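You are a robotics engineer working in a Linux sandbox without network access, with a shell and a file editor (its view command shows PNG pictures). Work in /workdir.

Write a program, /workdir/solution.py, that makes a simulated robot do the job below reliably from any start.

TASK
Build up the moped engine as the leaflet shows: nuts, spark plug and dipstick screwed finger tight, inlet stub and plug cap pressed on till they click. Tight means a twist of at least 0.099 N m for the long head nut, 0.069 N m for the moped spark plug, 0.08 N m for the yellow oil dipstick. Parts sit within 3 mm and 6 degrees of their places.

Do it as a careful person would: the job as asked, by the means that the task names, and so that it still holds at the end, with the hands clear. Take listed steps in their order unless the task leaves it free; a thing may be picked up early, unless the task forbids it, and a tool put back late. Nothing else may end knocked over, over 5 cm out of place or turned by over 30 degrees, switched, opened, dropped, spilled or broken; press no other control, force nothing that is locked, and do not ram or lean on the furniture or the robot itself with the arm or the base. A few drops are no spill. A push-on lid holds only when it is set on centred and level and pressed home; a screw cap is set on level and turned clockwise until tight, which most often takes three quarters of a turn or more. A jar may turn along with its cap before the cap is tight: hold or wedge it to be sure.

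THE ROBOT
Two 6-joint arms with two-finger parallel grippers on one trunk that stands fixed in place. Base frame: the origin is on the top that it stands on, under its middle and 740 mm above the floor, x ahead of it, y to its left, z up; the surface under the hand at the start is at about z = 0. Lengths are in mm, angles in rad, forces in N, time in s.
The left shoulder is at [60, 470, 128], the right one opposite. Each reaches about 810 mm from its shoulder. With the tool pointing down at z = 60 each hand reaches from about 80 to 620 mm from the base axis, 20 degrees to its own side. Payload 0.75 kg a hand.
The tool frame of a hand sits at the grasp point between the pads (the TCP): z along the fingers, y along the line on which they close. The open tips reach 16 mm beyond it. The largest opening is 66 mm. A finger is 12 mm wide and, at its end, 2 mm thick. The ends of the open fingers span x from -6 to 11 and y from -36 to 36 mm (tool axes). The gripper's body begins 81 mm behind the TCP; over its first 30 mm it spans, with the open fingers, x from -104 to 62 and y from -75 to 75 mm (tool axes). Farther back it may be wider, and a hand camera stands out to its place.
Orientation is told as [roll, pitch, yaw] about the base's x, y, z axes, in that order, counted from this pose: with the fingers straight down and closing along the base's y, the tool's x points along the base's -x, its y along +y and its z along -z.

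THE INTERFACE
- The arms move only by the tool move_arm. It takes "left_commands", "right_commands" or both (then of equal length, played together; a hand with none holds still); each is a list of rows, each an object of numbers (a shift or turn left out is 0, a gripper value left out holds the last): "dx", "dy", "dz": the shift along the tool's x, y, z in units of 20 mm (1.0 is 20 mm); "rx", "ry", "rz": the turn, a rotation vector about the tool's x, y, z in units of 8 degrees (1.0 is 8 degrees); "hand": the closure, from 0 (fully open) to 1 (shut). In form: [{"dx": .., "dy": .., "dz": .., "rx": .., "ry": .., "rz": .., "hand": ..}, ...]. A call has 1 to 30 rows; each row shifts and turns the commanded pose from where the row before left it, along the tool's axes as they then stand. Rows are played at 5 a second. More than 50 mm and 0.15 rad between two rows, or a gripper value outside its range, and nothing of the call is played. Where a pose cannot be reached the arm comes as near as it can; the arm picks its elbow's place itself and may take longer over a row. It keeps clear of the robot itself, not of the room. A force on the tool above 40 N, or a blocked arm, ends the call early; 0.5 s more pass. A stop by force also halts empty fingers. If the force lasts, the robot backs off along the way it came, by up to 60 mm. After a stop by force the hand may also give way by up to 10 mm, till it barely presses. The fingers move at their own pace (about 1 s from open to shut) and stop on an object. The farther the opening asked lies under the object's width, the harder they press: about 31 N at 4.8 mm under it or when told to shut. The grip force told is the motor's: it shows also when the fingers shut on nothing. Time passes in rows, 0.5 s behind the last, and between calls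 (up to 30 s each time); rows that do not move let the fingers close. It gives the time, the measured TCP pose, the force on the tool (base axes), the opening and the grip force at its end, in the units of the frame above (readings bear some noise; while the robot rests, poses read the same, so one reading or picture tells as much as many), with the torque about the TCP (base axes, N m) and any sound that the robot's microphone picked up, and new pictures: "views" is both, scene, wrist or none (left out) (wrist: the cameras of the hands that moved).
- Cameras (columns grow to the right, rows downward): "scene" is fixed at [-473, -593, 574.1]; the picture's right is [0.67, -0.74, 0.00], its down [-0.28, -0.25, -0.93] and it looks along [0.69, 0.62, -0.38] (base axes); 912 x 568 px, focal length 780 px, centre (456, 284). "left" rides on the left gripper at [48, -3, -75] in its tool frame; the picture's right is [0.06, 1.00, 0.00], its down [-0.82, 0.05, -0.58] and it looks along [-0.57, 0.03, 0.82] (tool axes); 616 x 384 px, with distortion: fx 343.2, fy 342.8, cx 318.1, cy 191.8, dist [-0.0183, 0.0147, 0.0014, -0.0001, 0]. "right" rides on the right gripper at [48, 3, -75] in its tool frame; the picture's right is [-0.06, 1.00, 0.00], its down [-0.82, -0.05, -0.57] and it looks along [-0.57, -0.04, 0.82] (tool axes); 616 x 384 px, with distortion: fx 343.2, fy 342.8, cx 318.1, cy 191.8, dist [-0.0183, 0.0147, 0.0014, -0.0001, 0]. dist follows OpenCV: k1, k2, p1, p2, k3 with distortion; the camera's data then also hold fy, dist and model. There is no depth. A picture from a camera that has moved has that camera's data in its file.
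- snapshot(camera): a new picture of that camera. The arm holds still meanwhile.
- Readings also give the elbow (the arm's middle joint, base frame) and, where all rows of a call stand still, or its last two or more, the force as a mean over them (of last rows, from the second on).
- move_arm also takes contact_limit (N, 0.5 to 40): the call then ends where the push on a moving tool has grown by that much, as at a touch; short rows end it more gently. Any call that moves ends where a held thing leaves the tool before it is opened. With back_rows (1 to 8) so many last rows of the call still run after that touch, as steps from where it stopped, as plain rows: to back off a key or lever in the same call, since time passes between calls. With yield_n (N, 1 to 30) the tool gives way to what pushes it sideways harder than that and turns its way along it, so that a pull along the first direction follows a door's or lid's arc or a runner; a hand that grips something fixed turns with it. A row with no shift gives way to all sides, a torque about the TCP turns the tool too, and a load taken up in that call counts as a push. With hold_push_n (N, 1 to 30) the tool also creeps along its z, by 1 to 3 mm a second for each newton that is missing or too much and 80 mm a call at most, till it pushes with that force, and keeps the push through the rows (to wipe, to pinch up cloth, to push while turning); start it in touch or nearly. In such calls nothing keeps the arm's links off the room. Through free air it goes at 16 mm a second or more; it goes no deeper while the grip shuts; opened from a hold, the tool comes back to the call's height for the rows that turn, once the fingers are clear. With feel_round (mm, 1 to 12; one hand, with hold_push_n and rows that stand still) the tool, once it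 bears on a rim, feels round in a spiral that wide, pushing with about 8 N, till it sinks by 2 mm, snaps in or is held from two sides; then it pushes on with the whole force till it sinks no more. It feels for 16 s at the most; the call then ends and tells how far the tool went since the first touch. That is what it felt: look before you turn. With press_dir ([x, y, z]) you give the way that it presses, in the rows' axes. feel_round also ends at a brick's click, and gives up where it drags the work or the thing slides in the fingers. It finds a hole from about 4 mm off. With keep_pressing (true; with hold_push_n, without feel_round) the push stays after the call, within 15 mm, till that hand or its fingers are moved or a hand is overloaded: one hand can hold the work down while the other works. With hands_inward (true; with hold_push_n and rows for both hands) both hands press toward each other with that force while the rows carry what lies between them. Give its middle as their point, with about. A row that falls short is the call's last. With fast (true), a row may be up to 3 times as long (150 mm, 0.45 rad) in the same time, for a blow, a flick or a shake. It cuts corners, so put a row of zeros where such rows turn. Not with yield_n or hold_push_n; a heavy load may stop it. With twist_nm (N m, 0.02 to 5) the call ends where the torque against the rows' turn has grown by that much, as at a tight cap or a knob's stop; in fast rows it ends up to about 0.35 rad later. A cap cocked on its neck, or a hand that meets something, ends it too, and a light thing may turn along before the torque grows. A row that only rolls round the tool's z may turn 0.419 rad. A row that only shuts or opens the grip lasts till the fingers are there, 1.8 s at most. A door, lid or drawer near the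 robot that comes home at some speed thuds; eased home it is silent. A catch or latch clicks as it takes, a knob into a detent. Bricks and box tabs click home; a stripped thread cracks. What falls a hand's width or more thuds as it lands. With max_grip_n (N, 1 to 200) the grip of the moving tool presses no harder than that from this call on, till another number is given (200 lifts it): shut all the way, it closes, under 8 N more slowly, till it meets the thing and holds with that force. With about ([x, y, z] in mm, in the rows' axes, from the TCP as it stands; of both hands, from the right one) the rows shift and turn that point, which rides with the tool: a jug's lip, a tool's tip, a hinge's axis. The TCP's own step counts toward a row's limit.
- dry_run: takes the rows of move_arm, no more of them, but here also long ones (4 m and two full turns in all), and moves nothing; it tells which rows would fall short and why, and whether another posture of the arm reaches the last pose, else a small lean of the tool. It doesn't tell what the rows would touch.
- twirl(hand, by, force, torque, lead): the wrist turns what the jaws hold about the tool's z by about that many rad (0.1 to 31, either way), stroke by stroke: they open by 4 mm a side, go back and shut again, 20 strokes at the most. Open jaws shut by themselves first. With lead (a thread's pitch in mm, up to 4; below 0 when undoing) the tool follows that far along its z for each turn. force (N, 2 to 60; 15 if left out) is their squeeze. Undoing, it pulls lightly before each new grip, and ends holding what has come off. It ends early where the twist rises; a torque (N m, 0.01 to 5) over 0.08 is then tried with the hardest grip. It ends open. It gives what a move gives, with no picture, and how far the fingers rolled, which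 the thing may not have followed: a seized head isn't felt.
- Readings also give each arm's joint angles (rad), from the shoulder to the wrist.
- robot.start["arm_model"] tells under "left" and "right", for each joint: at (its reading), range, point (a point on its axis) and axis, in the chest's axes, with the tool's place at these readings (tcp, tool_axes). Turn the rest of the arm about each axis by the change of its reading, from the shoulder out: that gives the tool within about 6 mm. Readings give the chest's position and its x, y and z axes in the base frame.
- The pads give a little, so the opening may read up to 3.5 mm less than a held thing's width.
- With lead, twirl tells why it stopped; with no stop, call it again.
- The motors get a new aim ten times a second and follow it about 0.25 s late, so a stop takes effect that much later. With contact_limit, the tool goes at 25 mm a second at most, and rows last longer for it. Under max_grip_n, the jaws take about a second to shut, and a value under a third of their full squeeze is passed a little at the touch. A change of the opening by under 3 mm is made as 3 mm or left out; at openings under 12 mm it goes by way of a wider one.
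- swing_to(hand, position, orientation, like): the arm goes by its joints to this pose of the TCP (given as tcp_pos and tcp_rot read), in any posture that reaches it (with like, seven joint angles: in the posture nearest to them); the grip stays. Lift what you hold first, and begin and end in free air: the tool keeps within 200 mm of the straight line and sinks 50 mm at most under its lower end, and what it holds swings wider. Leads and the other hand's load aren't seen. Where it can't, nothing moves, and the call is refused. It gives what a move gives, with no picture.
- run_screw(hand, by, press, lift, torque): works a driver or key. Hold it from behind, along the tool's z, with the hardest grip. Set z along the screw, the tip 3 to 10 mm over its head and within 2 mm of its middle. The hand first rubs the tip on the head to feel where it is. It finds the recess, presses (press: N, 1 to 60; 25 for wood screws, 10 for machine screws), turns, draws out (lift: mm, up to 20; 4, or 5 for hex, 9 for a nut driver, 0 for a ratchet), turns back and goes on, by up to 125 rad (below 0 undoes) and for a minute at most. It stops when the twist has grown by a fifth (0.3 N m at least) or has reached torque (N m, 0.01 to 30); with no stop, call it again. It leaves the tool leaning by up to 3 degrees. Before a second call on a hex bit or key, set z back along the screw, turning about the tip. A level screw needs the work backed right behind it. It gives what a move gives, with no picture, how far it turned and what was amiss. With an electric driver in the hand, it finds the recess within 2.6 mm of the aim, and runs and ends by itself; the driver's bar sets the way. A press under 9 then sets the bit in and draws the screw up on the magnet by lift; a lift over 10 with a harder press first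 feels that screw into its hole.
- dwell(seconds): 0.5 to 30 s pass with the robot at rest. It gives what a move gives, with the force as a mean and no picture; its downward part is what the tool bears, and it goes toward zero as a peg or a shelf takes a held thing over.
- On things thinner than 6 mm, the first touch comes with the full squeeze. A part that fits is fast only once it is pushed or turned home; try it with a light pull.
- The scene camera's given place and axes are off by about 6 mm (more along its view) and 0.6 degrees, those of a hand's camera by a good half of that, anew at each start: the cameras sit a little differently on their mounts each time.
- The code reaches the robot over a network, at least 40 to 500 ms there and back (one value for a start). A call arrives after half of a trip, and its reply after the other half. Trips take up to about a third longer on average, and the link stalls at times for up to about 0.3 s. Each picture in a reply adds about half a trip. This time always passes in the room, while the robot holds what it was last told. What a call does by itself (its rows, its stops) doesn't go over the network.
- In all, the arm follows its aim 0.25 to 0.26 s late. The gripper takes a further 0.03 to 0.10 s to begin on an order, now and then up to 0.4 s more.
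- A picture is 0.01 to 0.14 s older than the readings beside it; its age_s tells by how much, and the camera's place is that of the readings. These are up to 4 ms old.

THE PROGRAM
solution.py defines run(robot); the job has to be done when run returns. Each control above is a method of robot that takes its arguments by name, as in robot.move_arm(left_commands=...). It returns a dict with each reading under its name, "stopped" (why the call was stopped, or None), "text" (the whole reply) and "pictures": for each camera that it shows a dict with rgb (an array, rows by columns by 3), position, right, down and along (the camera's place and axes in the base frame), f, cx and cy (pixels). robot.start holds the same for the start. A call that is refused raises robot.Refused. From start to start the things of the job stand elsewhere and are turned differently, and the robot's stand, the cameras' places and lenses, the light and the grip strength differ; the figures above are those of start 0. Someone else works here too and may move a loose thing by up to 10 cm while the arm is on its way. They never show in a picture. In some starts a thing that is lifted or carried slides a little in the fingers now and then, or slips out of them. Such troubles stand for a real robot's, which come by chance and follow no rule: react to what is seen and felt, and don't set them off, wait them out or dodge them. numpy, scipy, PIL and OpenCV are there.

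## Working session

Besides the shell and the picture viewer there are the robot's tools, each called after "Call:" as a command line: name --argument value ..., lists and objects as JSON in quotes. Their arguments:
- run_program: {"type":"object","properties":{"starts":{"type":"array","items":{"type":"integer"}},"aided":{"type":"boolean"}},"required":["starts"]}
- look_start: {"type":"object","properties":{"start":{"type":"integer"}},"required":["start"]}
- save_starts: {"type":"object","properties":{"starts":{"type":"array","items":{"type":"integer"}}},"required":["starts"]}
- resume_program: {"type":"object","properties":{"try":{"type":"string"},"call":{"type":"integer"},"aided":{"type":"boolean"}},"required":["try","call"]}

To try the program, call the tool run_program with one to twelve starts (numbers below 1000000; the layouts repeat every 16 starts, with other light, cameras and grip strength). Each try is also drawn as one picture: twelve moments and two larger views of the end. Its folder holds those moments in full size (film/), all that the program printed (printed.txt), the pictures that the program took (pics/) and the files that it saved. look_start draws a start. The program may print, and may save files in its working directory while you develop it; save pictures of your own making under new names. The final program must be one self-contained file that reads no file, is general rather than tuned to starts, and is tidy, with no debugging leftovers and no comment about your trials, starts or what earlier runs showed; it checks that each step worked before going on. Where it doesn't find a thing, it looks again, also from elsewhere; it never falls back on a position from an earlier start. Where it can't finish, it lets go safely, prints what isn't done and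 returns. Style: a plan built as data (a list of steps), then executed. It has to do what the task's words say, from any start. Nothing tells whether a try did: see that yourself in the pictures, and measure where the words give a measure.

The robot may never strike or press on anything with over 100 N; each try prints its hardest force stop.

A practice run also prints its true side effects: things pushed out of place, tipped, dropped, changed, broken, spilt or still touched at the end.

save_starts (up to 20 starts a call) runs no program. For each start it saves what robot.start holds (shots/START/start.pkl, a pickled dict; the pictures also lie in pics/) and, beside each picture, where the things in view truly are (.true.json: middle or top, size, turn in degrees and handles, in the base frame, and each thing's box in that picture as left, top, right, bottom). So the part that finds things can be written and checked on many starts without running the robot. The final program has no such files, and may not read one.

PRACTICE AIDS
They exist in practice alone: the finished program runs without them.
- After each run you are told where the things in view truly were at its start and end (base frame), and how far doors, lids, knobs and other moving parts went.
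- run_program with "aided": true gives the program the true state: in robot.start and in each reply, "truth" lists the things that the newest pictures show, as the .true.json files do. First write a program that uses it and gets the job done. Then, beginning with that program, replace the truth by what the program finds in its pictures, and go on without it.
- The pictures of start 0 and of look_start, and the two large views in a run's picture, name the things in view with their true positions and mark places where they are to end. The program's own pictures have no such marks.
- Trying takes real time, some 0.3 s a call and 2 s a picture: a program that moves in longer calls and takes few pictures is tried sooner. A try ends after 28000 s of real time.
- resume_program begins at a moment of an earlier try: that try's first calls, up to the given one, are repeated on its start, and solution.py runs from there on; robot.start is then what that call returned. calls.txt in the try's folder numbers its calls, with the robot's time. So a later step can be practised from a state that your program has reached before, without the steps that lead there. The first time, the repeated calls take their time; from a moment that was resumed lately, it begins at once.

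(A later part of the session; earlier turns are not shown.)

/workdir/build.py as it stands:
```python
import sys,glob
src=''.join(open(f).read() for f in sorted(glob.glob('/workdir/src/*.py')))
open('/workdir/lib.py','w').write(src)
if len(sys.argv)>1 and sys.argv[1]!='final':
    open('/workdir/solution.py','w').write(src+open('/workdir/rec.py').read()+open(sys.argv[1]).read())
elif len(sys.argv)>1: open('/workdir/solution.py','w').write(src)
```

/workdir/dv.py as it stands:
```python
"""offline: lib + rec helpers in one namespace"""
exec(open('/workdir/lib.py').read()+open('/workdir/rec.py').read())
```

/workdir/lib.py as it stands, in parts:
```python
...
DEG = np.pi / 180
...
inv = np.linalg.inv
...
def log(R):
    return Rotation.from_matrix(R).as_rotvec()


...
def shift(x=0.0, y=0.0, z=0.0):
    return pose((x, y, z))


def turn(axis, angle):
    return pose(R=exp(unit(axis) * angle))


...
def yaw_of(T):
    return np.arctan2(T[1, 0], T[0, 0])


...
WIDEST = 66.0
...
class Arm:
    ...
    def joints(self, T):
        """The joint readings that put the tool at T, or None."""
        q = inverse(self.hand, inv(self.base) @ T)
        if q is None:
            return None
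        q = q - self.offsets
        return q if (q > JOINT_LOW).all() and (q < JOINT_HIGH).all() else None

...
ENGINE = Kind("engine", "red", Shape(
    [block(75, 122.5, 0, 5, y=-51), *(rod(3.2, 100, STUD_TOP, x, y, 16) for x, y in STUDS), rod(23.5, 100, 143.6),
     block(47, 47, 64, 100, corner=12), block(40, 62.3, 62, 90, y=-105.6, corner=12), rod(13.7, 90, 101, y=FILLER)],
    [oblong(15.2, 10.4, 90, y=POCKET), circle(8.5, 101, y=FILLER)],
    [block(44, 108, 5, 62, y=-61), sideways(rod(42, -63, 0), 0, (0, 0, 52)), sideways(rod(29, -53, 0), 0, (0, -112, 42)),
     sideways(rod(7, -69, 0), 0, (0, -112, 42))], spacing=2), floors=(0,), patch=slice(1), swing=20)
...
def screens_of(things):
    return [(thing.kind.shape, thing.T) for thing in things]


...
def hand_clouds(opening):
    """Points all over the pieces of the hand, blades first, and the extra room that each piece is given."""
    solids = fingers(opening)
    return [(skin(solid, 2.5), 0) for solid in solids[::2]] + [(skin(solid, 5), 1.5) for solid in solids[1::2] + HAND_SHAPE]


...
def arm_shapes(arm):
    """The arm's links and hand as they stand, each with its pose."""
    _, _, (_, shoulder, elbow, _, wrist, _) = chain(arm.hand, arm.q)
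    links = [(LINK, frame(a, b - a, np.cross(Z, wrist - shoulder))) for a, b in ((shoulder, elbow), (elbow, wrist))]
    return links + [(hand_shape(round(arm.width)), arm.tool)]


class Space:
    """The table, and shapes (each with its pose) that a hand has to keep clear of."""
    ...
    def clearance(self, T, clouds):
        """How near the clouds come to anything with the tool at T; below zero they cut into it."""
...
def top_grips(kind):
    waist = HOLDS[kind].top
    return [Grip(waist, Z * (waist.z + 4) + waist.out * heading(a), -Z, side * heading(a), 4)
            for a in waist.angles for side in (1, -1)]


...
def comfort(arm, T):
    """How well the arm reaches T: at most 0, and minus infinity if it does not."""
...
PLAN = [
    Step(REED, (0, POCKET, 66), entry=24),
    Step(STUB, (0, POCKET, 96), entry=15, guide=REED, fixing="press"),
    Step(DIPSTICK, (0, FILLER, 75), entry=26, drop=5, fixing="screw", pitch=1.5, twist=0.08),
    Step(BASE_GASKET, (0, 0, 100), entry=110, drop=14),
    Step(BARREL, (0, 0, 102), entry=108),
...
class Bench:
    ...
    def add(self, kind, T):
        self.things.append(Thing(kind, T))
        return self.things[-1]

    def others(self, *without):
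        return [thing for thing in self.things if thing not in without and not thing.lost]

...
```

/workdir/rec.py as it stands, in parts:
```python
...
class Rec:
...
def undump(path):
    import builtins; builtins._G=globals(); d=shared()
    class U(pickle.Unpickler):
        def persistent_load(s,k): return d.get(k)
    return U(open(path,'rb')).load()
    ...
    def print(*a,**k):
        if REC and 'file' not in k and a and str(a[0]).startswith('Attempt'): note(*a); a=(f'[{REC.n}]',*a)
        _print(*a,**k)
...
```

```bash
cd /workdir; python3 build.py; cat > an27.py <<'E'
from dv import *
for path,step in (('runs/029_start0/ck/37.pkl',PLAN[0]),('runs/029_start3/ck/206.pkl',PLAN[3]),('runs/029_start7/ck/185.pkl',PLAN[3])):
    b=undump(path); arm=next(a for a in b.arms.values() if a.load)
    print(path,arm.hand,b.engine.T[:3,3], arm.width)
    op=min(arm.width+10,WIDEST)
    for k in range(step.turns):
        seat=b.engine.T@step.seat@turn(Z,2*np.pi*k/step.turns)
        low,high=(seat@shift(z=h)@inv(arm.held) for h in (step.drop,step.entry+12))
        print(k,comfort(arm,low),comfort(arm,high),arm.joints(high))
        for t in b.others(arm.load):
            r=Space(screens_of([t])).clearance(shift(z=2)@low,hand_clouds(round(op)))
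            if r<10: print('   ',t.kind.name,round(r,1),t.T[:3,3])
        print('    other',Space(arm_shapes(arm.other)).clearance(shift(z=2)@low,hand_clouds(round(op))))
E
python3 an27.py
```

```text
runs/029_start0/ck/37.pkl left [294.19 152.78   0.73] 25.3
0 -0.1633315962603448 -0.16313442325795396 [-1.05  0.37  1.31  0.04  1.45 -1.8 ]
    engine -2.8 [294.19 152.78   0.73]
    other 25.0
1 -0.0898190740751466 -0.08961959284849791 [-1.05  0.38  1.3   0.02  1.46  1.34]
    engine -3.0 [294.19 152.78   0.73]
    other 25.0
runs/029_start3/ck/206.pkl left [297.45  99.44   0.57] 61.4
0 -0.04757758718312292 -0.0482720468895821 [-0.98  0.28  1.18  0.    1.71 -0.98]
    engine -3.7 [297.45  99.44   0.57]
    other 25.0
1 -0.34368732491434273 -0.345185517314633 [-0.98  0.26  1.21  0.    1.69 -2.55]
    engine -3.7 [297.45  99.44   0.57]
    other 25.0
2 -0.2307951706024449 -0.2306865757925034 [-0.99  0.26  1.21  0.01  1.7   2.15]
    engine -3.7 [297.45  99.44   0.57]
    other 25.0
3 -0.016841405533790876 -0.017710411751285234 [-0.99  0.28  1.17  0.01  1.71  0.58]
    engine -3.7 [297.45  99.44   0.57]
    other 25.0
runs/029_start7/ck/185.pkl left [288.22 205.72   0.49] 61.5
0 -0.041928708271205345 -0.042515073146966426 [-0.85 -0.03  1.58  0.    1.54 -0.92]
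    engine -3.4 [288.22 205.72   0.49]
    other 25.0
1 -0.31203034182794387 -0.3125023683503156 [-0.86 -0.06  1.62  0.02  1.52 -2.5 ]
    engine -3.4 [288.22 205.72   0.49]
    other 25.0
2 -0.23753878757884292 -0.23881095822744466 [-0.89 -0.05  1.61  0.04  1.53  2.18]
    engine -3.3 [288.22 205.72   0.49]
    other 25.0
3 -0.019362504432027285 -0.019435065693734706 [-0.88 -0.02  1.57  0.02  1.55  0.62]
    engine -3.3 [288.22 205.72   0.49]
    other 25.0
```

```bash
cd /workdir; cat > an27.py <<'E'
from dv import *
b=undump('runs/029_start3/ck/206.pkl')
E=b.engine.T
names=['blade','blade','knuckle','knuckle','rail','camera','bracket','wrist']
placed=[(ENGINE.shape,E)]
for step in PLAN:
    print(step.kind.name, step.seat[:3,3])
    sp=Space(placed)
    seen=set()
    for g in top_grips(step.kind)[:: 1 if step.turns<=4 else 100]:
        for k in range(step.turns):
            seat=E@step.seat@turn(Z,2*np.pi*k/step.turns)
            low=shift(z=2)@seat@shift(z=step.drop)@g.T
            yaw=round(yaw_of(inv(E)@low)/DEG)%360
            if yaw in seen: continue
            seen.add(yaw)
            cl=hand_clouds(round(min(g.width+10,66)))
            r=[sp.clearance(low,[c]) for c in cl]
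            print(f'  {yaw}:{min(r):.1f}{names[np.argmin(r)][:2]}',end='')
    print()
    placed.append((step.kind.shape,E@step.seat))
E
python3 an27.py
```

```text
reed block [  0. -83.  66.]
  90:10.7bl  270:2.9br  105:-2.3ca  285:2.6br  120:-1.2ca  300:-1.3ra  135:-3.0ra  315:-1.9ra  150:-3.0ra  330:-2.5ra  165:-1.9ra  345:-3.7ra  180:-2.6ra  0:-2.6ra  195:-3.7ra  15:-0.2ra  210:-0.9ra  30:-2.4ra  225:-2.2ra  45:-3.1ra  240:-1.3ra  60:-0.9ca  255:2.6br  75:-2.3ca
inlet stub [  0. -83.  96.]
  90:10.1bl  105:-2.3ca  120:-0.9ca  135:-1.2ra  150:-3.0ra  165:-1.9ra  180:-0.5ra  195:-3.7ra  210:-0.9ra  225:-2.2ra  240:-0.9kn  255:6.6ra  270:10.1bl  285:6.6ra  300:-0.9kn  315:-1.9ra  330:-2.5ra  345:-3.7ra  0:-1.1ra  15:-0.2ra  30:-2.4ra  45:-0.4ra  60:-0.9ca  75:-2.3ca
dipstick [   0. -144.   75.]
  180:14.7bl  195:14.7bl  210:14.7bl  225:14.7bl  240:12.6br  255:12.6br  270:12.5br  285:12.6br  300:12.6br  315:14.7bl  330:14.7bl  345:14.7bl  0:14.7bl  15:14.7bl  30:14.7bl  45:14.7bl  60:14.7bl  75:14.7bl  90:14.7bl  105:14.7bl  120:14.7bl  135:14.7bl  150:14.7bl  165:14.7bl
green base gasket [  0.   0. 100.]
  90:-2.2ra  180:-2.2ra  270:-2.2ra  0:-2.2ra
barrel [  0.   0. 102.]
  90:8.5kn  270:8.5kn  180:8.5kn  0:8.5kn
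copper head gasket [  0.   0. 172.]
  90:2.7bl  180:2.7bl  270:2.7bl  0:2.7bl
cylinder head [  0.   0. 174.]
  180:11.2bl  0:11.2bl
washer [ 28. -28. 195.]
  90:3.6bl  105:0.2bl  120:-0.9bl  135:-1.0bl  150:-1.1bl  165:-1.1bl  180:-1.1bl  195:-1.0bl  210:-1.1bl  225:-0.9bl  240:-0.8bl  255:-0.9bl  270:2.7bl  285:-0.5bl  300:-0.8bl  315:-0.9bl  330:-1.1bl  345:-1.0bl  0:-1.1bl  15:-1.1bl  30:-1.1bl  45:-1.0bl  60:-0.9bl  75:-0.4bl
washer [-28.  28. 195.]
  90:2.6bl  105:-0.5bl  120:-0.9bl  135:-0.9bl  150:-1.0bl  165:-1.0bl  180:-1.1bl  195:-1.1bl  210:-1.1bl  225:-1.0bl  240:-0.9bl  255:-0.4bl  270:3.5bl  285:0.1bl  300:-0.9bl  315:-1.1bl  330:-1.1bl  345:-1.1bl  0:-1.1bl  15:-1.0bl  30:-1.0bl  45:-0.9bl  60:-0.9bl  75:-0.9bl
washer [-28. -28. 195.]
  90:3.6bl  105:-0.4bl  120:-0.9bl  135:-1.0bl  150:-1.1bl  165:-1.1bl  180:-1.1bl  195:-1.0bl  210:-1.1bl  225:-0.9bl  240:-0.8bl  255:-0.5bl  270:2.7bl  285:-0.9bl  300:-0.8bl  315:-0.9bl  330:-1.1bl  345:-1.0bl  0:-1.1bl  15:-1.1bl  30:-1.1bl  45:-1.0bl  60:-0.9bl  75:0.2bl
washer [ 28.  28. 195.]
  90:2.6bl  105:-0.9bl  120:-0.9bl  135:-0.9bl  150:-1.0bl  165:-1.0bl  180:-1.1bl  195:-1.1bl  210:-1.1bl  225:-1.1bl  240:-0.9bl  255:0.1bl  270:3.5bl  285:-0.4bl  300:-0.9bl  315:-1.0bl  330:-1.1bl  345:-1.1bl  0:-1.1bl  15:-1.0bl  30:-1.0bl  45:-0.9bl  60:-0.9bl  75:-0.5bl
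head nut [ 28. -28. 198.]
  120:10.7bl  135:10.7bl  150:10.7bl  165:10.7bl  180:10.7bl  195:10.7bl  210:10.7bl  225:10.7bl  240:10.7bl  255:10.7bl  270:10.7bl  285:10.7bl  300:10.7bl  315:10.7bl  330:10.7bl  345:10.7bl  0:10.7bl  15:10.7bl  30:10.7bl  45:10.7bl  60:10.7bl  75:10.7bl  90:10.7bl  105:10.7bl
head nut [-28.  28. 198.]
  120:10.7bl  135:10.7bl  150:10.7bl  165:10.7bl  180:10.7bl  195:10.7bl  210:10.7bl  225:10.7bl  240:10.7bl  255:10.7bl  270:10.7bl  285:10.7bl  300:10.7bl  315:10.7bl  330:10.7bl  345:10.7bl  0:10.7bl  15:10.7bl  30:10.7bl  45:10.7bl  60:10.7bl  75:10.7bl  90:10.7bl  105:10.7bl
head nut [-28. -28. 198.]
  120:10.7bl  135:10.7bl  150:10.7bl  165:10.7bl  180:10.7bl  195:10.7bl  210:10.7bl  225:10.7bl  240:10.7bl  255:10.7bl  270:10.7bl  285:10.7bl  300:10.7bl  315:10.7bl  330:10.7bl  345:10.7bl  0:10.7bl  15:10.7bl  30:10.7bl  45:10.7bl  60:10.7bl  75:10.7bl  90:10.7bl  105:10.7bl
head nut [ 28.  28. 198.]
  120:10.7bl  135:10.7bl  150:10.7bl  165:10.7bl  180:10.7bl  195:10.7bl  210:10.7bl  225:10.7bl  240:10.7bl  255:10.7bl  270:10.7bl  285:10.7bl  300:10.7bl  315:10.7bl  330:10.7bl  345:10.7bl  0:10.7bl  15:10.7bl  30:10.7bl  45:10.7bl  60:10.7bl  75:10.7bl  90:10.7bl  105:10.7bl
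spark plug [  0.   0. 178.]
  90:11.9bl  105:12.2bl  120:14.0bl  135:13.5bl  150:12.2bl  165:12.2bl  180:13.2bl  195:12.2bl  210:12.2bl  225:13.5bl  240:14.0bl  255:12.2bl  270:11.9bl  285:12.2bl  300:14.0bl  315:13.5bl  330:12.2bl  345:12.2bl  0:13.2bl  15:12.2bl  30:12.2bl  45:13.5bl  60:14.0bl  75:12.2bl
plug cap [  0.   0. 220.]
  90:11.5bl  105:11.5bl  120:11.5bl  135:11.4bl  150:11.5bl  165:11.5bl  180:11.4bl  195:11.5bl  210:11.5bl  225:11.4bl  240:11.5bl  255:11.5bl  270:11.5bl  285:11.5bl  300:11.5bl  315:11.4bl  330:11.5bl  345:11.5bl  0:11.5bl  15:11.5bl  30:11.5bl  45:11.4bl  60:11.5bl  75:11.5bl
```

```bash
cd /workdir; awk '$1>=84 || /#/' runs/029_start1/log.txt | tail -n 75 | sed 's/stops so far.*//' | cut -c1-210
```

```text
  # pick dipstick [405. -70.  23.] (np.float64(-4.5), 'left', 'z', 20, 'd', 5.5, 'open', 26, 'tilt', 24) 0.2s
84 278.1 move_arm left 30 {'views': 'none'} [372.2, -42.3, 151.1] [-2.5, 5.6, -1.7] [0.0, 0.07, 0.04] 66.1 0.1 
85 280.4 move_arm left 8 {'views': 'wrist'} [393.9, -60.8, 108.4] [-3.9, 6.8, -1.1] [0.02, 0.02, 0.02] 66.1 0.1 
86 282.7 move_arm left 7 {'views': 'wrist'} [385.3, -69.2, 106.8] [1.0, -1.3, 0.6] [0.03, 0.02, -0.02] 66.1 0.0 
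  # sight dipstick 2 51.62978354511309 True [405. -70.  23.] -> [405.9 -70.3  23.7] axis [ 0.01  0.   -1.  ]
  # pick dipstick [406. -70.  24.] (np.float64(-4.5), 'left', 'z', 20, 'd', 5.5, 'open', 26, 'tilt', 24) 0.2s
87 285.9 move_arm left 2 {'views': 'none', 'max_grip_n': 200} [384.7, -67.4, 107.5] [-2.4, 5.9, -0.9] [-0.05, -0.02, -0.03] 26.0 0.0 
88 288.0 move_arm left 7 {'views': 'wrist'} [393.0, -67.2, 68.8] [3.4, -5.5, 0.1] [0.06, 0.0, 0.02] 26.0 0.0 
  # fit last_look moved [-0.4  0.9  0.3] [-0.5  0.1 -0.1] q0.54 n742
89 289.6 move_arm left 3 {'views': 'none'} [399.1, -74.7, 65.5] [-1.0, 1.9, 0.0] [0.05, 0.03, -0.02] 26.0 0.0 
90 290.9 move_arm left 3 {'views': 'none'} [403.6, -79.2, 48.2] [-2.1, 5.8, 0.4] [-0.06, -0.1, -0.03] 26.0 0.1 
91 292.2 move_arm left 2 {'views': 'none', 'max_grip_n': 200} [403.7, -79.4, 48.3] [-2.7, 4.6, 0.5] [0.03, -0.04, -0.03] 14.0 28.4 
92 293.7 move_arm left 4 {'views': 'wrist'} [395.8, -67.3, 73.5] [2.4, -6.6, -0.7] [0.0, -0.03, -0.06] 14.0 29.4 
  # held moved [ 0.   0.3 -0.2] [ 0.1  0.5 -0. ] off plan [0.9 0.3 0.4] [ 0.1  0.9 -0. ] q0.51
93 301.1 move_arm left 30 {'views': 'none'} [260.5, -16.5, 204.5] [0.4, -4.2, -1.4] [0.0, 0.01, 0.07] 14.0 29.1 
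94 305.6 move_arm left 19 {'views': 'wrist'} [209.9, 4.2, 181.2] [0.5, -0.4, 0.9] [0.01, 0.0, 0.03] 14.0 29.1 
  # held moved [ 0.1  0.1 -0.1] [-0.2 -0.1  0.1] off plan [1.  0.4 0.3] [-0.1  0.7  0.1] q0.59
95 307.1 move_arm right 2 {'views': 'none', 'max_grip_n': 200} [268.1, -415.1, 296.7] [-0.5, 0.7, -0.1] [0.01, 0.05, -0.05] 23.8 0.1 
96 312.7 move_arm right 24 {'views': 'wrist'} [242.1, -47.8, 223.8] [-2.3, -2.1, -1.3] [-0.07, -0.02, -0.04] 23.8 0.1 
  # fit last_look moved [ 1.   0.7 -0.9] [0.7 0.3 0.3] q0.31 n527
97 314.1 move_arm right 3 {'views': 'none'} [232.2, -37.3, 212.7] [0.0, 1.1, 2.3] [-0.07, 0.01, -0.02] 23.8 0.0 
98 315.2 move_arm right 2 {'views': 'none'} [231.6, -39.3, 212.7] [-0.1, -0.1, 1.8] [-0.04, -0.04, -0.05] 23.8 0.0 
99 316.6 move_arm right 3 {'views': 'none'} [224.2, -31.4, 206.8] [0.6, 1.7, 1.0] [0.04, 0.03, 0.03] 23.8 0.1 
100 317.8 move_arm right 2 {'views': 'none', 'max_grip_n': 200} [225.0, -31.5, 205.7] [2.3, 1.6, 1.2] [0.02, -0.02, 0.1] 10.9 29.1 
101 319.1 move_arm left 2 {'views': 'none', 'max_grip_n': 200} [210.0, 4.8, 178.9] [-0.1, 0.0, 1.4] [0.06, -0.01, -0.08] 24.1 0.0 
102 320.8 move_arm left 5 {'views': 'none'} [172.2, 32.3, 162.2] [-0.3, -0.1, 0.4] [0.01, 0.05, -0.05] 24.1 0.0 
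103 327.6 move_arm left 30 {'views': 'none'} [245.3, 313.6, 261.0] [1.7, -2.2, 0.8] [0.02, 0.0, -0.04] 24.1 0.0 
104 330.1 move_arm left 9 {'views': 'none'} [274.6, 388.0, 290.7] [0.8, -0.8, 2.0] [0.03, 0.03, 0.03] 24.1 0.0 
105 snapshot {'camera': 'right'}
  # held moved [ 1.  -1.2 -0. ] [ 0.   0.4 -0.2] off plan [ 1.6 -1.2  0.7] [ 0.   0.3 -0.2] q0.50
  # checkpoint 105 brought dipstick
106 333.6 move_arm right 11 {'views': 'wrist'} [299.4, -30.3, 173.7] [-2.4, -4.8, -0.2] [-0.04, 0.06, 0.05] 10.9 28.7 
107 337.5 move_arm right 15 {'views': 'wrist'} [272.3, -10.1, 172.1] [-1.2, -6.1, -0.3] [0.02, 0.02, 0.06] 10.9 29.7 
108 343.7 move_arm right 26 {'views': 'wrist'} [341.6, -24.5, 172.1] [-3.3, -4.3, 0.2] [0.06, -0.01, -0.04] 10.9 28.6 
  # fit line_up moved [ 0.1 -0.9 -0.8] [-0.  0.  0.] q0.57 n1279
109 347.6 move_arm right 15 {'views': 'wrist'} [301.8, -41.1, 159.1] [2.5, 2.5, 0.6] [0.05, 0.0, 0.07] 10.9 28.9 
  # held moved [ 3.7  0.5 -2.7] [  0.1 -17.9  -0.6] off plan [ 5.2 -0.7 -2. ] [  0.1 -17.6  -0.8] q0.59
  # enter TROUBLE a pose is out of reach
  # Attempt 1: a pose is out of reach.
110 349.7 move_arm right 2 {'views': 'none'} [301.5, -40.9, 159.2] [0.5, -0.2, -1.1] [0.05, 0.0, 0.01] 10.9 29.1 
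  # checkpoint 110 brought dipstick
111 351.8 move_arm right 6 {'views': 'wrist'} [269.3, -33.2, 175.2] [-2.5, -5.4, 0.9] [0.03, -0.07, 0.02] 10.9 29.3 
112 358.7 move_arm right 30 {'views': 'none'} [309.9, -56.8, 174.5] [-3.9, -4.1, 0.1] [0.02, -0.07, 0.05] 10.9 29.2 
113 359.6 move_arm right 1 {'views': 'wrist'} [310.2, -57.0, 174.6] [-3.0, -4.5, 0.0] [0.02, -0.06, 0.04] 10.9 29.1 
114 361.4 move_arm right 5 {'views': 'wrist'} [270.5, -34.0, 172.6] [3.9, 5.8, 0.6] [-0.04, 0.02, 0.02] 10.9 29.1 
  # fit line_up moved [ 0.1 -1.  -0.3] [ 0.   0.  -0.1] q0.56 n1083
115 365.4 move_arm right 15 {'views': 'wrist'} [309.8, -46.6, 154.5] [-3.2, -3.1, 0.1] [0.0, 0.01, -0.03] 10.9 28.9 
  # held moved [-0.1 -0.2  0. ] [-0.3 -0.4 -0.4] off plan [ 5.1 -0.9 -2. ] [ -0.3 -17.9  -1.1] q0.59
116 366.6 move_arm right 2 {'views': 'none'} [309.5, -45.4, 150.2] [-2.3, -3.1, 0.6] [-0.03, 0.0, 0.05] 10.9 29.3 
117 368.1 move_arm right 4 {'views': 'wrist'} [309.2, -45.5, 148.2] [2.9, 2.7, 8.2] [0.0, 0.17, -0.05] 10.9 29.1 
  # held moved [0. 0. 0.] [0. 0. 0.] off plan [ 5.2 -0.9 -2. ] [ -0.3 -17.9  -1.1] q0.59
118 371.0 move_arm right 10 {'views': 'wrist'} [311.1, -46.0, 147.3] [-2.6, -4.1, 6.0] [0.0, 0.08, -0.07] 10.9 28.9 
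  # held moved [ 0. -0. -0.] [-0.  -0.1  0.1] off plan [ 5.2 -0.9 -2. ] [ -0.3 -18.   -1. ] q0.59
119 373.8 move_arm right 10 {'views': 'wrist'} [311.9, -46.2, 136.4] [1.8, 2.2, 2.5] [-0.02, 0.0, -0.03] 10.9 29.0 
  # held moved [-0.  0. -0.] [ 0.1  0.1 -0.2] off plan [ 5.1 -0.9 -2. ] [ -0.2 -17.9  -1.2] q0.58
  # entered [-3.3 -1.1 -9.5]
120 375.4 move_arm right 4 {'views': 'none'} [311.3, -47.0, 136.4] [3.9, -0.2, 11.0] [-0.16, 0.18, 0.01] 10.9 28.8 
121 377.2 move_arm right 5 {'views': 'none'} [312.9, -47.1, 134.6] [1.1, 2.9, 1.4] [-0.05, 0.05, 0.01] 10.9 29.0 
122 379.4 move_arm right 4 {'views': 'none', 'twist_nm': 0.064} [313.1, -48.9, 133.7] [0.6, 0.8, 1.5] [-0.07, 0.09, 0.05] 10.9 28.8 
123 380.6 move_arm right 2 {'views': 'none'} [313.2, -48.8, 133.6] [-0.6, -0.4, -0.4] [0.02, -0.05, 0.01] 10.9 29.6 
124 382.0 move_arm right 2 {'views': 'none', 'max_grip_n': 200} [313.8, -47.8, 133.2] [3.4, 3.0, 0.8] [-0.03, 0.0, 0.0] 33.9 0.0 
125 384.6 move_arm right 8 {'views': 'none'} [283.9, -54.4, 139.8] [0.3, -0.1, 2.1] [-0.06, 0.02, 0.01] 33.6 0.1 stopped in row 8 (right hand): the force on the tool passed its limit at 51 N (the readings are f
126 385.4 swing_to right 0 {'hand': 'right'} [283.7, -54.9, 139.8] [-1.4, -3.0, -2.0] [0.03, -0.05, 0.02] 33.9 0.0  
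  # Attempt 2: the right arm was stopped in row 8 (right hand): the force on the tool passed its limit at 51 N (the readings are from after the stop); the commanded pose is now the measured one.
127 386.8 move_arm right 2 {'views': 'none', 'max_grip_n': 200} [284.0, -54.6, 140.0] [-0.7, 0.2, -0.7] [-0.01, 0.0, -0.02] 23.0 0.1  
  # Attempt 3: a pose is out of reach.
128 388.0 move_arm right 2 {'views': 'none', 'max_grip_n': 200} [284.1, -54.6, 140.1] [-0.8, -0.7, -0.5] [-0.02, 0.05, -0.02] 23.0 0.0  
  # Attempt 4: a pose is out of reach.
129 389.1 move_arm right 2 {'views': 'none', 'max_grip_n': 200} [284.1, -54.6, 140.2] [-0.1, -0.1, -1.0] [-0.05, 0.02, 0.0] 23.0 0.2  
  # Attempt 5: a pose is out of reach.
130 390.2 move_arm right 2 {'views': 'none', 'max_grip_n': 200} [284.1, -54.5, 140.2] [0.3, -1.0, -0.9] [-0.03, 0.02, -0.02] 23.0 0.2  
  # Attempt 6: a pose is out of reach.
131 391.4 move_arm right 2 {'views': 'none', 'max_grip_n': 200} [284.1, -54.5, 140.3] [-0.4, 0.6, -0.2] [-0.03, 0.03, -0.01] 23.0 0.1  
  # Attempt 7: a pose is out of reach.
  # carry_out TROUBLE the dipstick could not be mounted
```

```bash
cd /workdir; cat dbg.py; python3 dbg.py 029_start1 92 119 6
```

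```text
"""dbg.py RUN FROM TO [cols]: montage of the debug crops of calls FROM..TO"""
import sys,glob,cv2,numpy as np
run=sorted(glob.glob(f'/workdir/runs/{sys.argv[1]}*'))[-1]; a,b=int(sys.argv[2]),int(sys.argv[3]); W=int(sys.argv[4]) if len(sys.argv)>4 else 7
t=[]
for f in sorted(glob.glob(run+'/dbg/*.jpg')):
    if a<=int(f.split('/')[-1][:4])<=b:
        im=cv2.imread(f); t+=np.hsplit(im,im.shape[1]//im.shape[0])
while len(t)%W: t.append(t[0]*0)
cv2.imwrite('/tmp/m.png',np.vstack([np.hstack(t[i:i+W]) for i in range(0,len(t),W)])); print(len(t))
18
```

View /tmp/m.png

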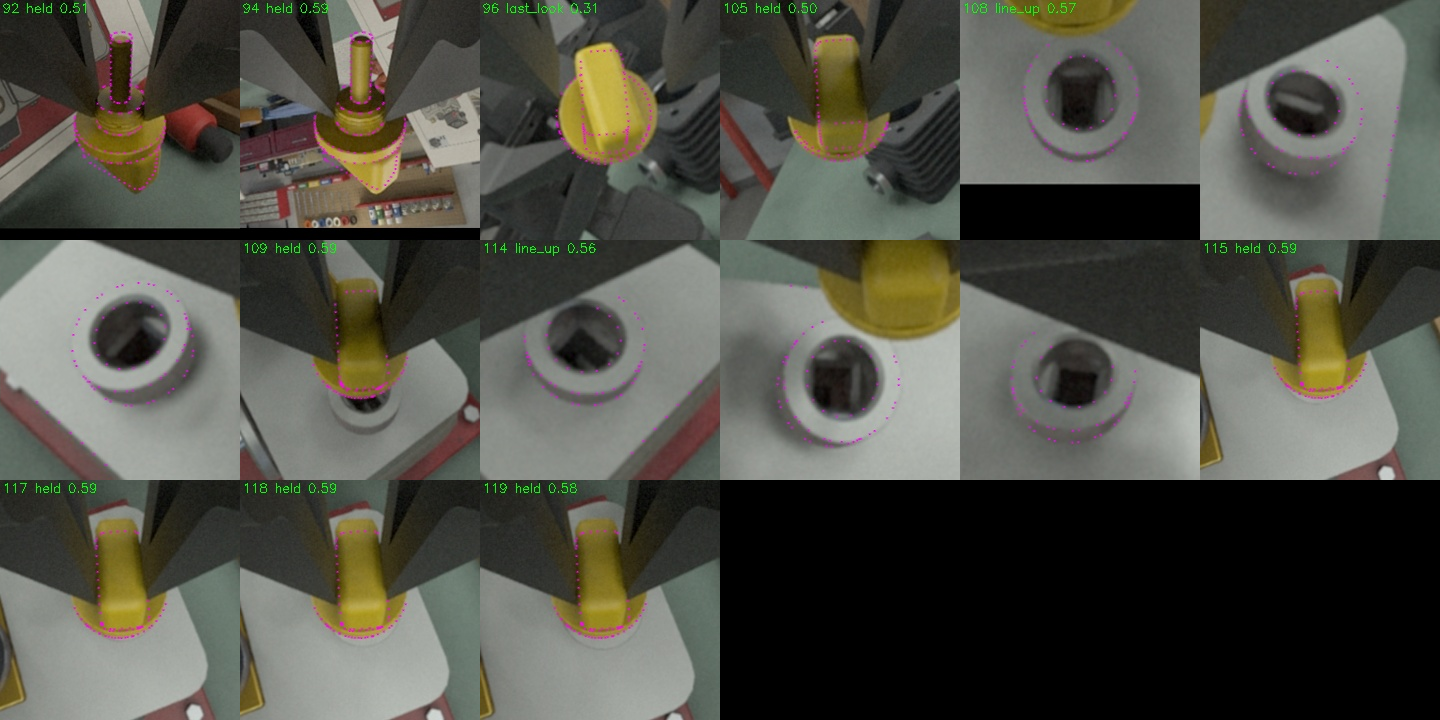

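```bash
cd /workdir; cat > lg.py <<'E'
"""lg.py RUN FROM TO [n]: compact log lines (n: notes only)"""
import sys,glob,re
run=sorted(glob.glob(f'/workdir/runs/{sys.argv[1]}*'))[-1]; a,b=int(sys.argv[2]),int(sys.argv[3]); n=0
for l in open(run+'/log.txt'):
    l=l.rstrip()
    if l[:1].isdigit(): n=int(l.split()[0])
    if not a<=n<=b or 'checkpoint' in l: continue
    if l[:1].isdigit():
        if len(sys.argv)>4 and 'stopped' not in l and 'heard' not in l: continue
        l=re.sub(r'stops so far: \d+, the hardest at \d+ N','',l); l=re.sub(r'^(\d+) [\d.]+ move_arm ',r'\1 ',l)
        l=l.replace("{'views': 'none'}",'').replace("{'views': 'wrist'}",'V').replace("{'views': 'none', 'max_grip_n': ",'G').replace("{'views': 'none', 'twist_nm': ",'T').replace('left','L').replace('right','R').replace(', ',' ')
        l=re.sub(r'\(the readings.*','',l); l=re.sub(r'(\d\.\d\d\d)\d+',r'\1',l)
    else: l=(f'{n}' if len(sys.argv)>4 else '')+re.sub(r'\[ +','[',re.sub(r' +',' ',l.replace('np.float64','')))
    print(l[:170])
E
python3 lg.py 029_start3 88 130; python3 dbg.py 029_start3 88 130 6
```

```text
88 L 8 V [151.1 -103.6 92.6] [-0.4 6.7 -1.3] [-0.06 -0.03 0.03] 34.1 0.0
89 L 20 V [183.3 -97.2 89.6] [0.4 -4.5 -0.4] [-0.04 -0.03 0.06] 34.1 0.2
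 # sight dipstick 2 51.62978354511309 True [165. -124. 15.] -> [166. -124.1 13.9] axis [0.57 -0.82 -0.04]
 # pick dipstick [166. -124. 14.] ((-4.3), 'left', 'z', 20, 'd', 9, 'open', 26, 'tilt', 12) 0.1s
90 L 2 G200} [183.2 -97.1 89.7] [1.0 -6.5 0.0] [-0.01 0.01 0.04] 25.9 0.0
91 L 15 V [167.1 -107.1 52.7] [-0.3 4.4 -0.1] [-0.03 0.0 0.0] 25.9 0.1
 # fit last_look moved [-0.1 0.2 -0. ] [-0.9 -1.3 -1.1] q0.61 n685
92 L 3  [168.9 -112.8 44.4] [0.2 -0.5 0.6] [0.04 0.05 0.04] 25.9 0.1
93 L 2  [168.6 -110.3 37.5] [-0.2 -2.5 0.9] [0.03 0.03 0.0] 25.9 0.1
94 L 3  [169.6 -115.2 23.8] [-0.6 5.8 -1.0] [-0.01 -0.04 -0.05] 25.9 0.1
95 L 2 G200} [169.6 -116.7 23.9] [-1.0 -0.1 2.0] [0.01 0.0 0.01] 18.2 28.1
96 L 2 G200} [169.4 -116.7 23.7] [-0.9 2.8 0.5] [0.0 -0.04 0.02] 26.4 0.1
97 L 4  [166.5 -105.9 50.3] [0.4 -2.1 -1.4] [-0.02 0.02 0.0] 26.4 0.1
 # bring TROUBLE the fingers missed the dipstick
 # Attempt 1: the fingers missed the dipstick.
 # pick dipstick [166. -124. 14.] ((-4.3), 'left', 'z', 20, 'd', 9, 'open', 26, 'tilt', 12) 0.1s
98 L 4 V [161.8 -94.8 89.4] [1.2 -6.6 0.0] [0.0 -0.03 0.1] 26.4 0.0
99 L 12 V [183.2 -97.2 91.2] [-2.9 6.8 -1.3] [-0.03 -0.02 0.05] 26.4 0.1
 # sight dipstick 2 51.62978354511309 True [166. -124. 14.] -> [163.8 -129. 13.7] axis [0.62 -0.79 -0. ]
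 # pick dipstick [164. -129. 14.] ((-4.5), 'left', 'z', 20, 'd', 7, 'open', 26, 'tilt', 24) 0.2s
100 L 2 G200} [183.5 -97.4 91.3] [-0.9 5.5 -1.2] [-0.04 -0.02 0.03] 26.4 0.0
101 L 14 V [159.4 -108.2 52.1] [1.2 -6.2 -0.4] [0.01 0.0 -0.03] 26.4 0.0
 # fit last_look moved [-0.4 1.2 0.5] [-1.5 -0.4 -0.2] q0.67 n717
102 L 3  [162.0 -111.5 40.5] [-0.7 -0.7 2.3] [0.06 0.01 -0.04] 26.4 0.0
103 L 2  [162.5 -111.0 38.5] [0.2 -0.5 0.7] [0.04 0.02 0.01] 26.4 0.0
104 L 3  [166.1 -117.2 23.9] [-0.6 5.1 0.0] [0.02 0.07 0.07] 26.4 0.1
105 L 2 G200} [166.3 -117.6 23.8] [-0.6 4.8 0.3] [-0.03 0.01 0.03] 14.4 27.4
106 L 4 V [157.9 -106.1 51.3] [1.3 -5.6 -0.8] [-0.05 -0.04 -0.07] 14.4 27.9
 # held moved [-0.3 -0.5 -0.5] [-0.2 -0.3 -0.1] off plan [0.3 -0.5 0.3] [-0.2 -0.1 -0.1] q0.47
107 L 15 V [214.4 -48.4 325.5] [1.3 -3.0 1.4] [0.0 0.0 0.09] 14.4 28.0
 # held moved [0.1 0. -0.1] [-0.3 0.2 0.2] off plan [0.3 -0.5 0.2] [-0.5 0.2 0.1] q0.51
108 R 2 G200} [274.4 -397.9 297.0] [1.0 -1.1 1.1] [0.01 0.01 0.01] 23.0 0.0
109 R 21 V [187.2 -102.5 357.5] [0.9 1.0 1.0] [-0.07 0.02 -0.04] 23.0 0.0
 # fit last_look moved [0.6 -1.3 -0.1] [2.9 1.1 0.6] q0.53 n520
110 R 4  [194.3 -89.9 347.8] [-1.6 1.3 0.9] [-0.02 0.02 0.0] 23.0 0.1
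111 R 2  [192.8 -91.8 350.8] [1.2 2.3 1.7] [-0.07 0.04 -0.03] 23.0 0.0
112 R 3  [198.4 -80.2 341.3] [-0.3 -2.8 -1.2] [-0.05 0.01 0.01] 23.0 0.1
113 R 2 G200} [198.1 -79.4 341.8] [0.4 -3.6 -0.2] [0.07 0.01 0.0] 11.0 28.0
114 L 2 G200} [215.2 -47.1 326.5] [1.3 -2.4 0.8] [0.02 -0.02 0.0] 24.5 0.1
115 L 5  [224.2 -5.8 353.5] [1.8 -3.2 2.7] [0.01 0.03 0.08] 24.5 0.0
116 L 27  [264.8 406.1 286.8] [0.1 -1.4 1.7] [-0.05 -0.02 -0.02] 24.5 0.0
117 snapshot {'camera': 'R'}
 # held moved [-0.8 -0.5 0.1] [-0.1 -0.1 -0.3] off plan [-2.1 -0.5 -2.5] [-0.1 -0.5 -0.3] q0.55
118 R 13 V [298.1 -26.6 167.5] [-2.8 -5.2 0.1] [0.04 0.04 0.04] 10.8 28.2
119 R 15 V [333.0 -21.8 182.1] [-3.0 -5.5 0.4] [0.02 0.0 -0.02] 10.8 27.9
120 R 23 V [261.6 -4.0 178.1] [1.6 3.8 -0.7] [0.01 -0.04 0.08] 10.8 28.1
 # fit line_up moved [-0.1 -1.2 -0.9] [-0.1 0. -0.2] q0.63 n1212
121 R 8 V [291.9 -37.2 158.4] [2.5 5.8 0.4] [-0.01 0.04 -0.05] 10.8 28.1
 # held moved [0.1 0.2 -0.2] [0. 0.5 0.4] off plan [-2. -0.4 -2.7] [-0. -0. 0.] q0.50
122 R 2  [292.2 -36.3 154.8] [3.0 4.7 0.4] [-0.04 0.0 -0.02] 10.8 27.9
123 R 2  [291.1 -37.3 154.7] [1.8 5.3 -0.2] [-0.07 0.01 -0.07] 10.8 27.9
124 R 4 V [292.0 -36.8 146.1] [0.2 0.5 1.3] [0.02 0.05 0.03] 10.8 27.7
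 # held moved [0.1 -0. -0. ] [-0. 0.2 0.1] off plan [-1.9 -0.4 -2.7] [-0.1 0.2 0.1] q0.49
 # entered [0.8 -0.4 -5. ]
125 R 5  [292.0 -36.3 132.5] [-0.8 -1.7 5.8] [-0.01 -0.04 -0.02] 10.8 27.7
126 R 5  [291.3 -37.4 131.2] [0.5 0.9 -0.1] [-0.07 0.0 0.01] 11.0 27.9 stopped in row 2 (R hand): the force on the tool passed its limit at 40 N 
127 353.1 swing_to R 0 {'hand': 'R'} [291.3 -37.3 131.3] [0.7 0.1 -0.6] [-0.01 0.04 0.05] 11.0 28.1  
 # Attempt 2: the right arm was stopped in row 2 (right hand): the force on the tool passed its limit at 40 N (the readings are from after the stop); the commanded pose i
128 R 4  [291.4 -38.6 158.4] [1.1 0.6 0.2] [-0.01 -0.01 0.01] 10.8 28.3  
129 R 3 V [296.5 -27.5 170.1] [-3.0 -5.6 0.4] [0.02 -0.02 -0.06] 10.8 27.9  
130 R 15 V [330.3 -21.3 183.7] [-2.6 -6.2 -0.1] [0.02 -0.01 -0.06] 10.8 27.7  
18
```

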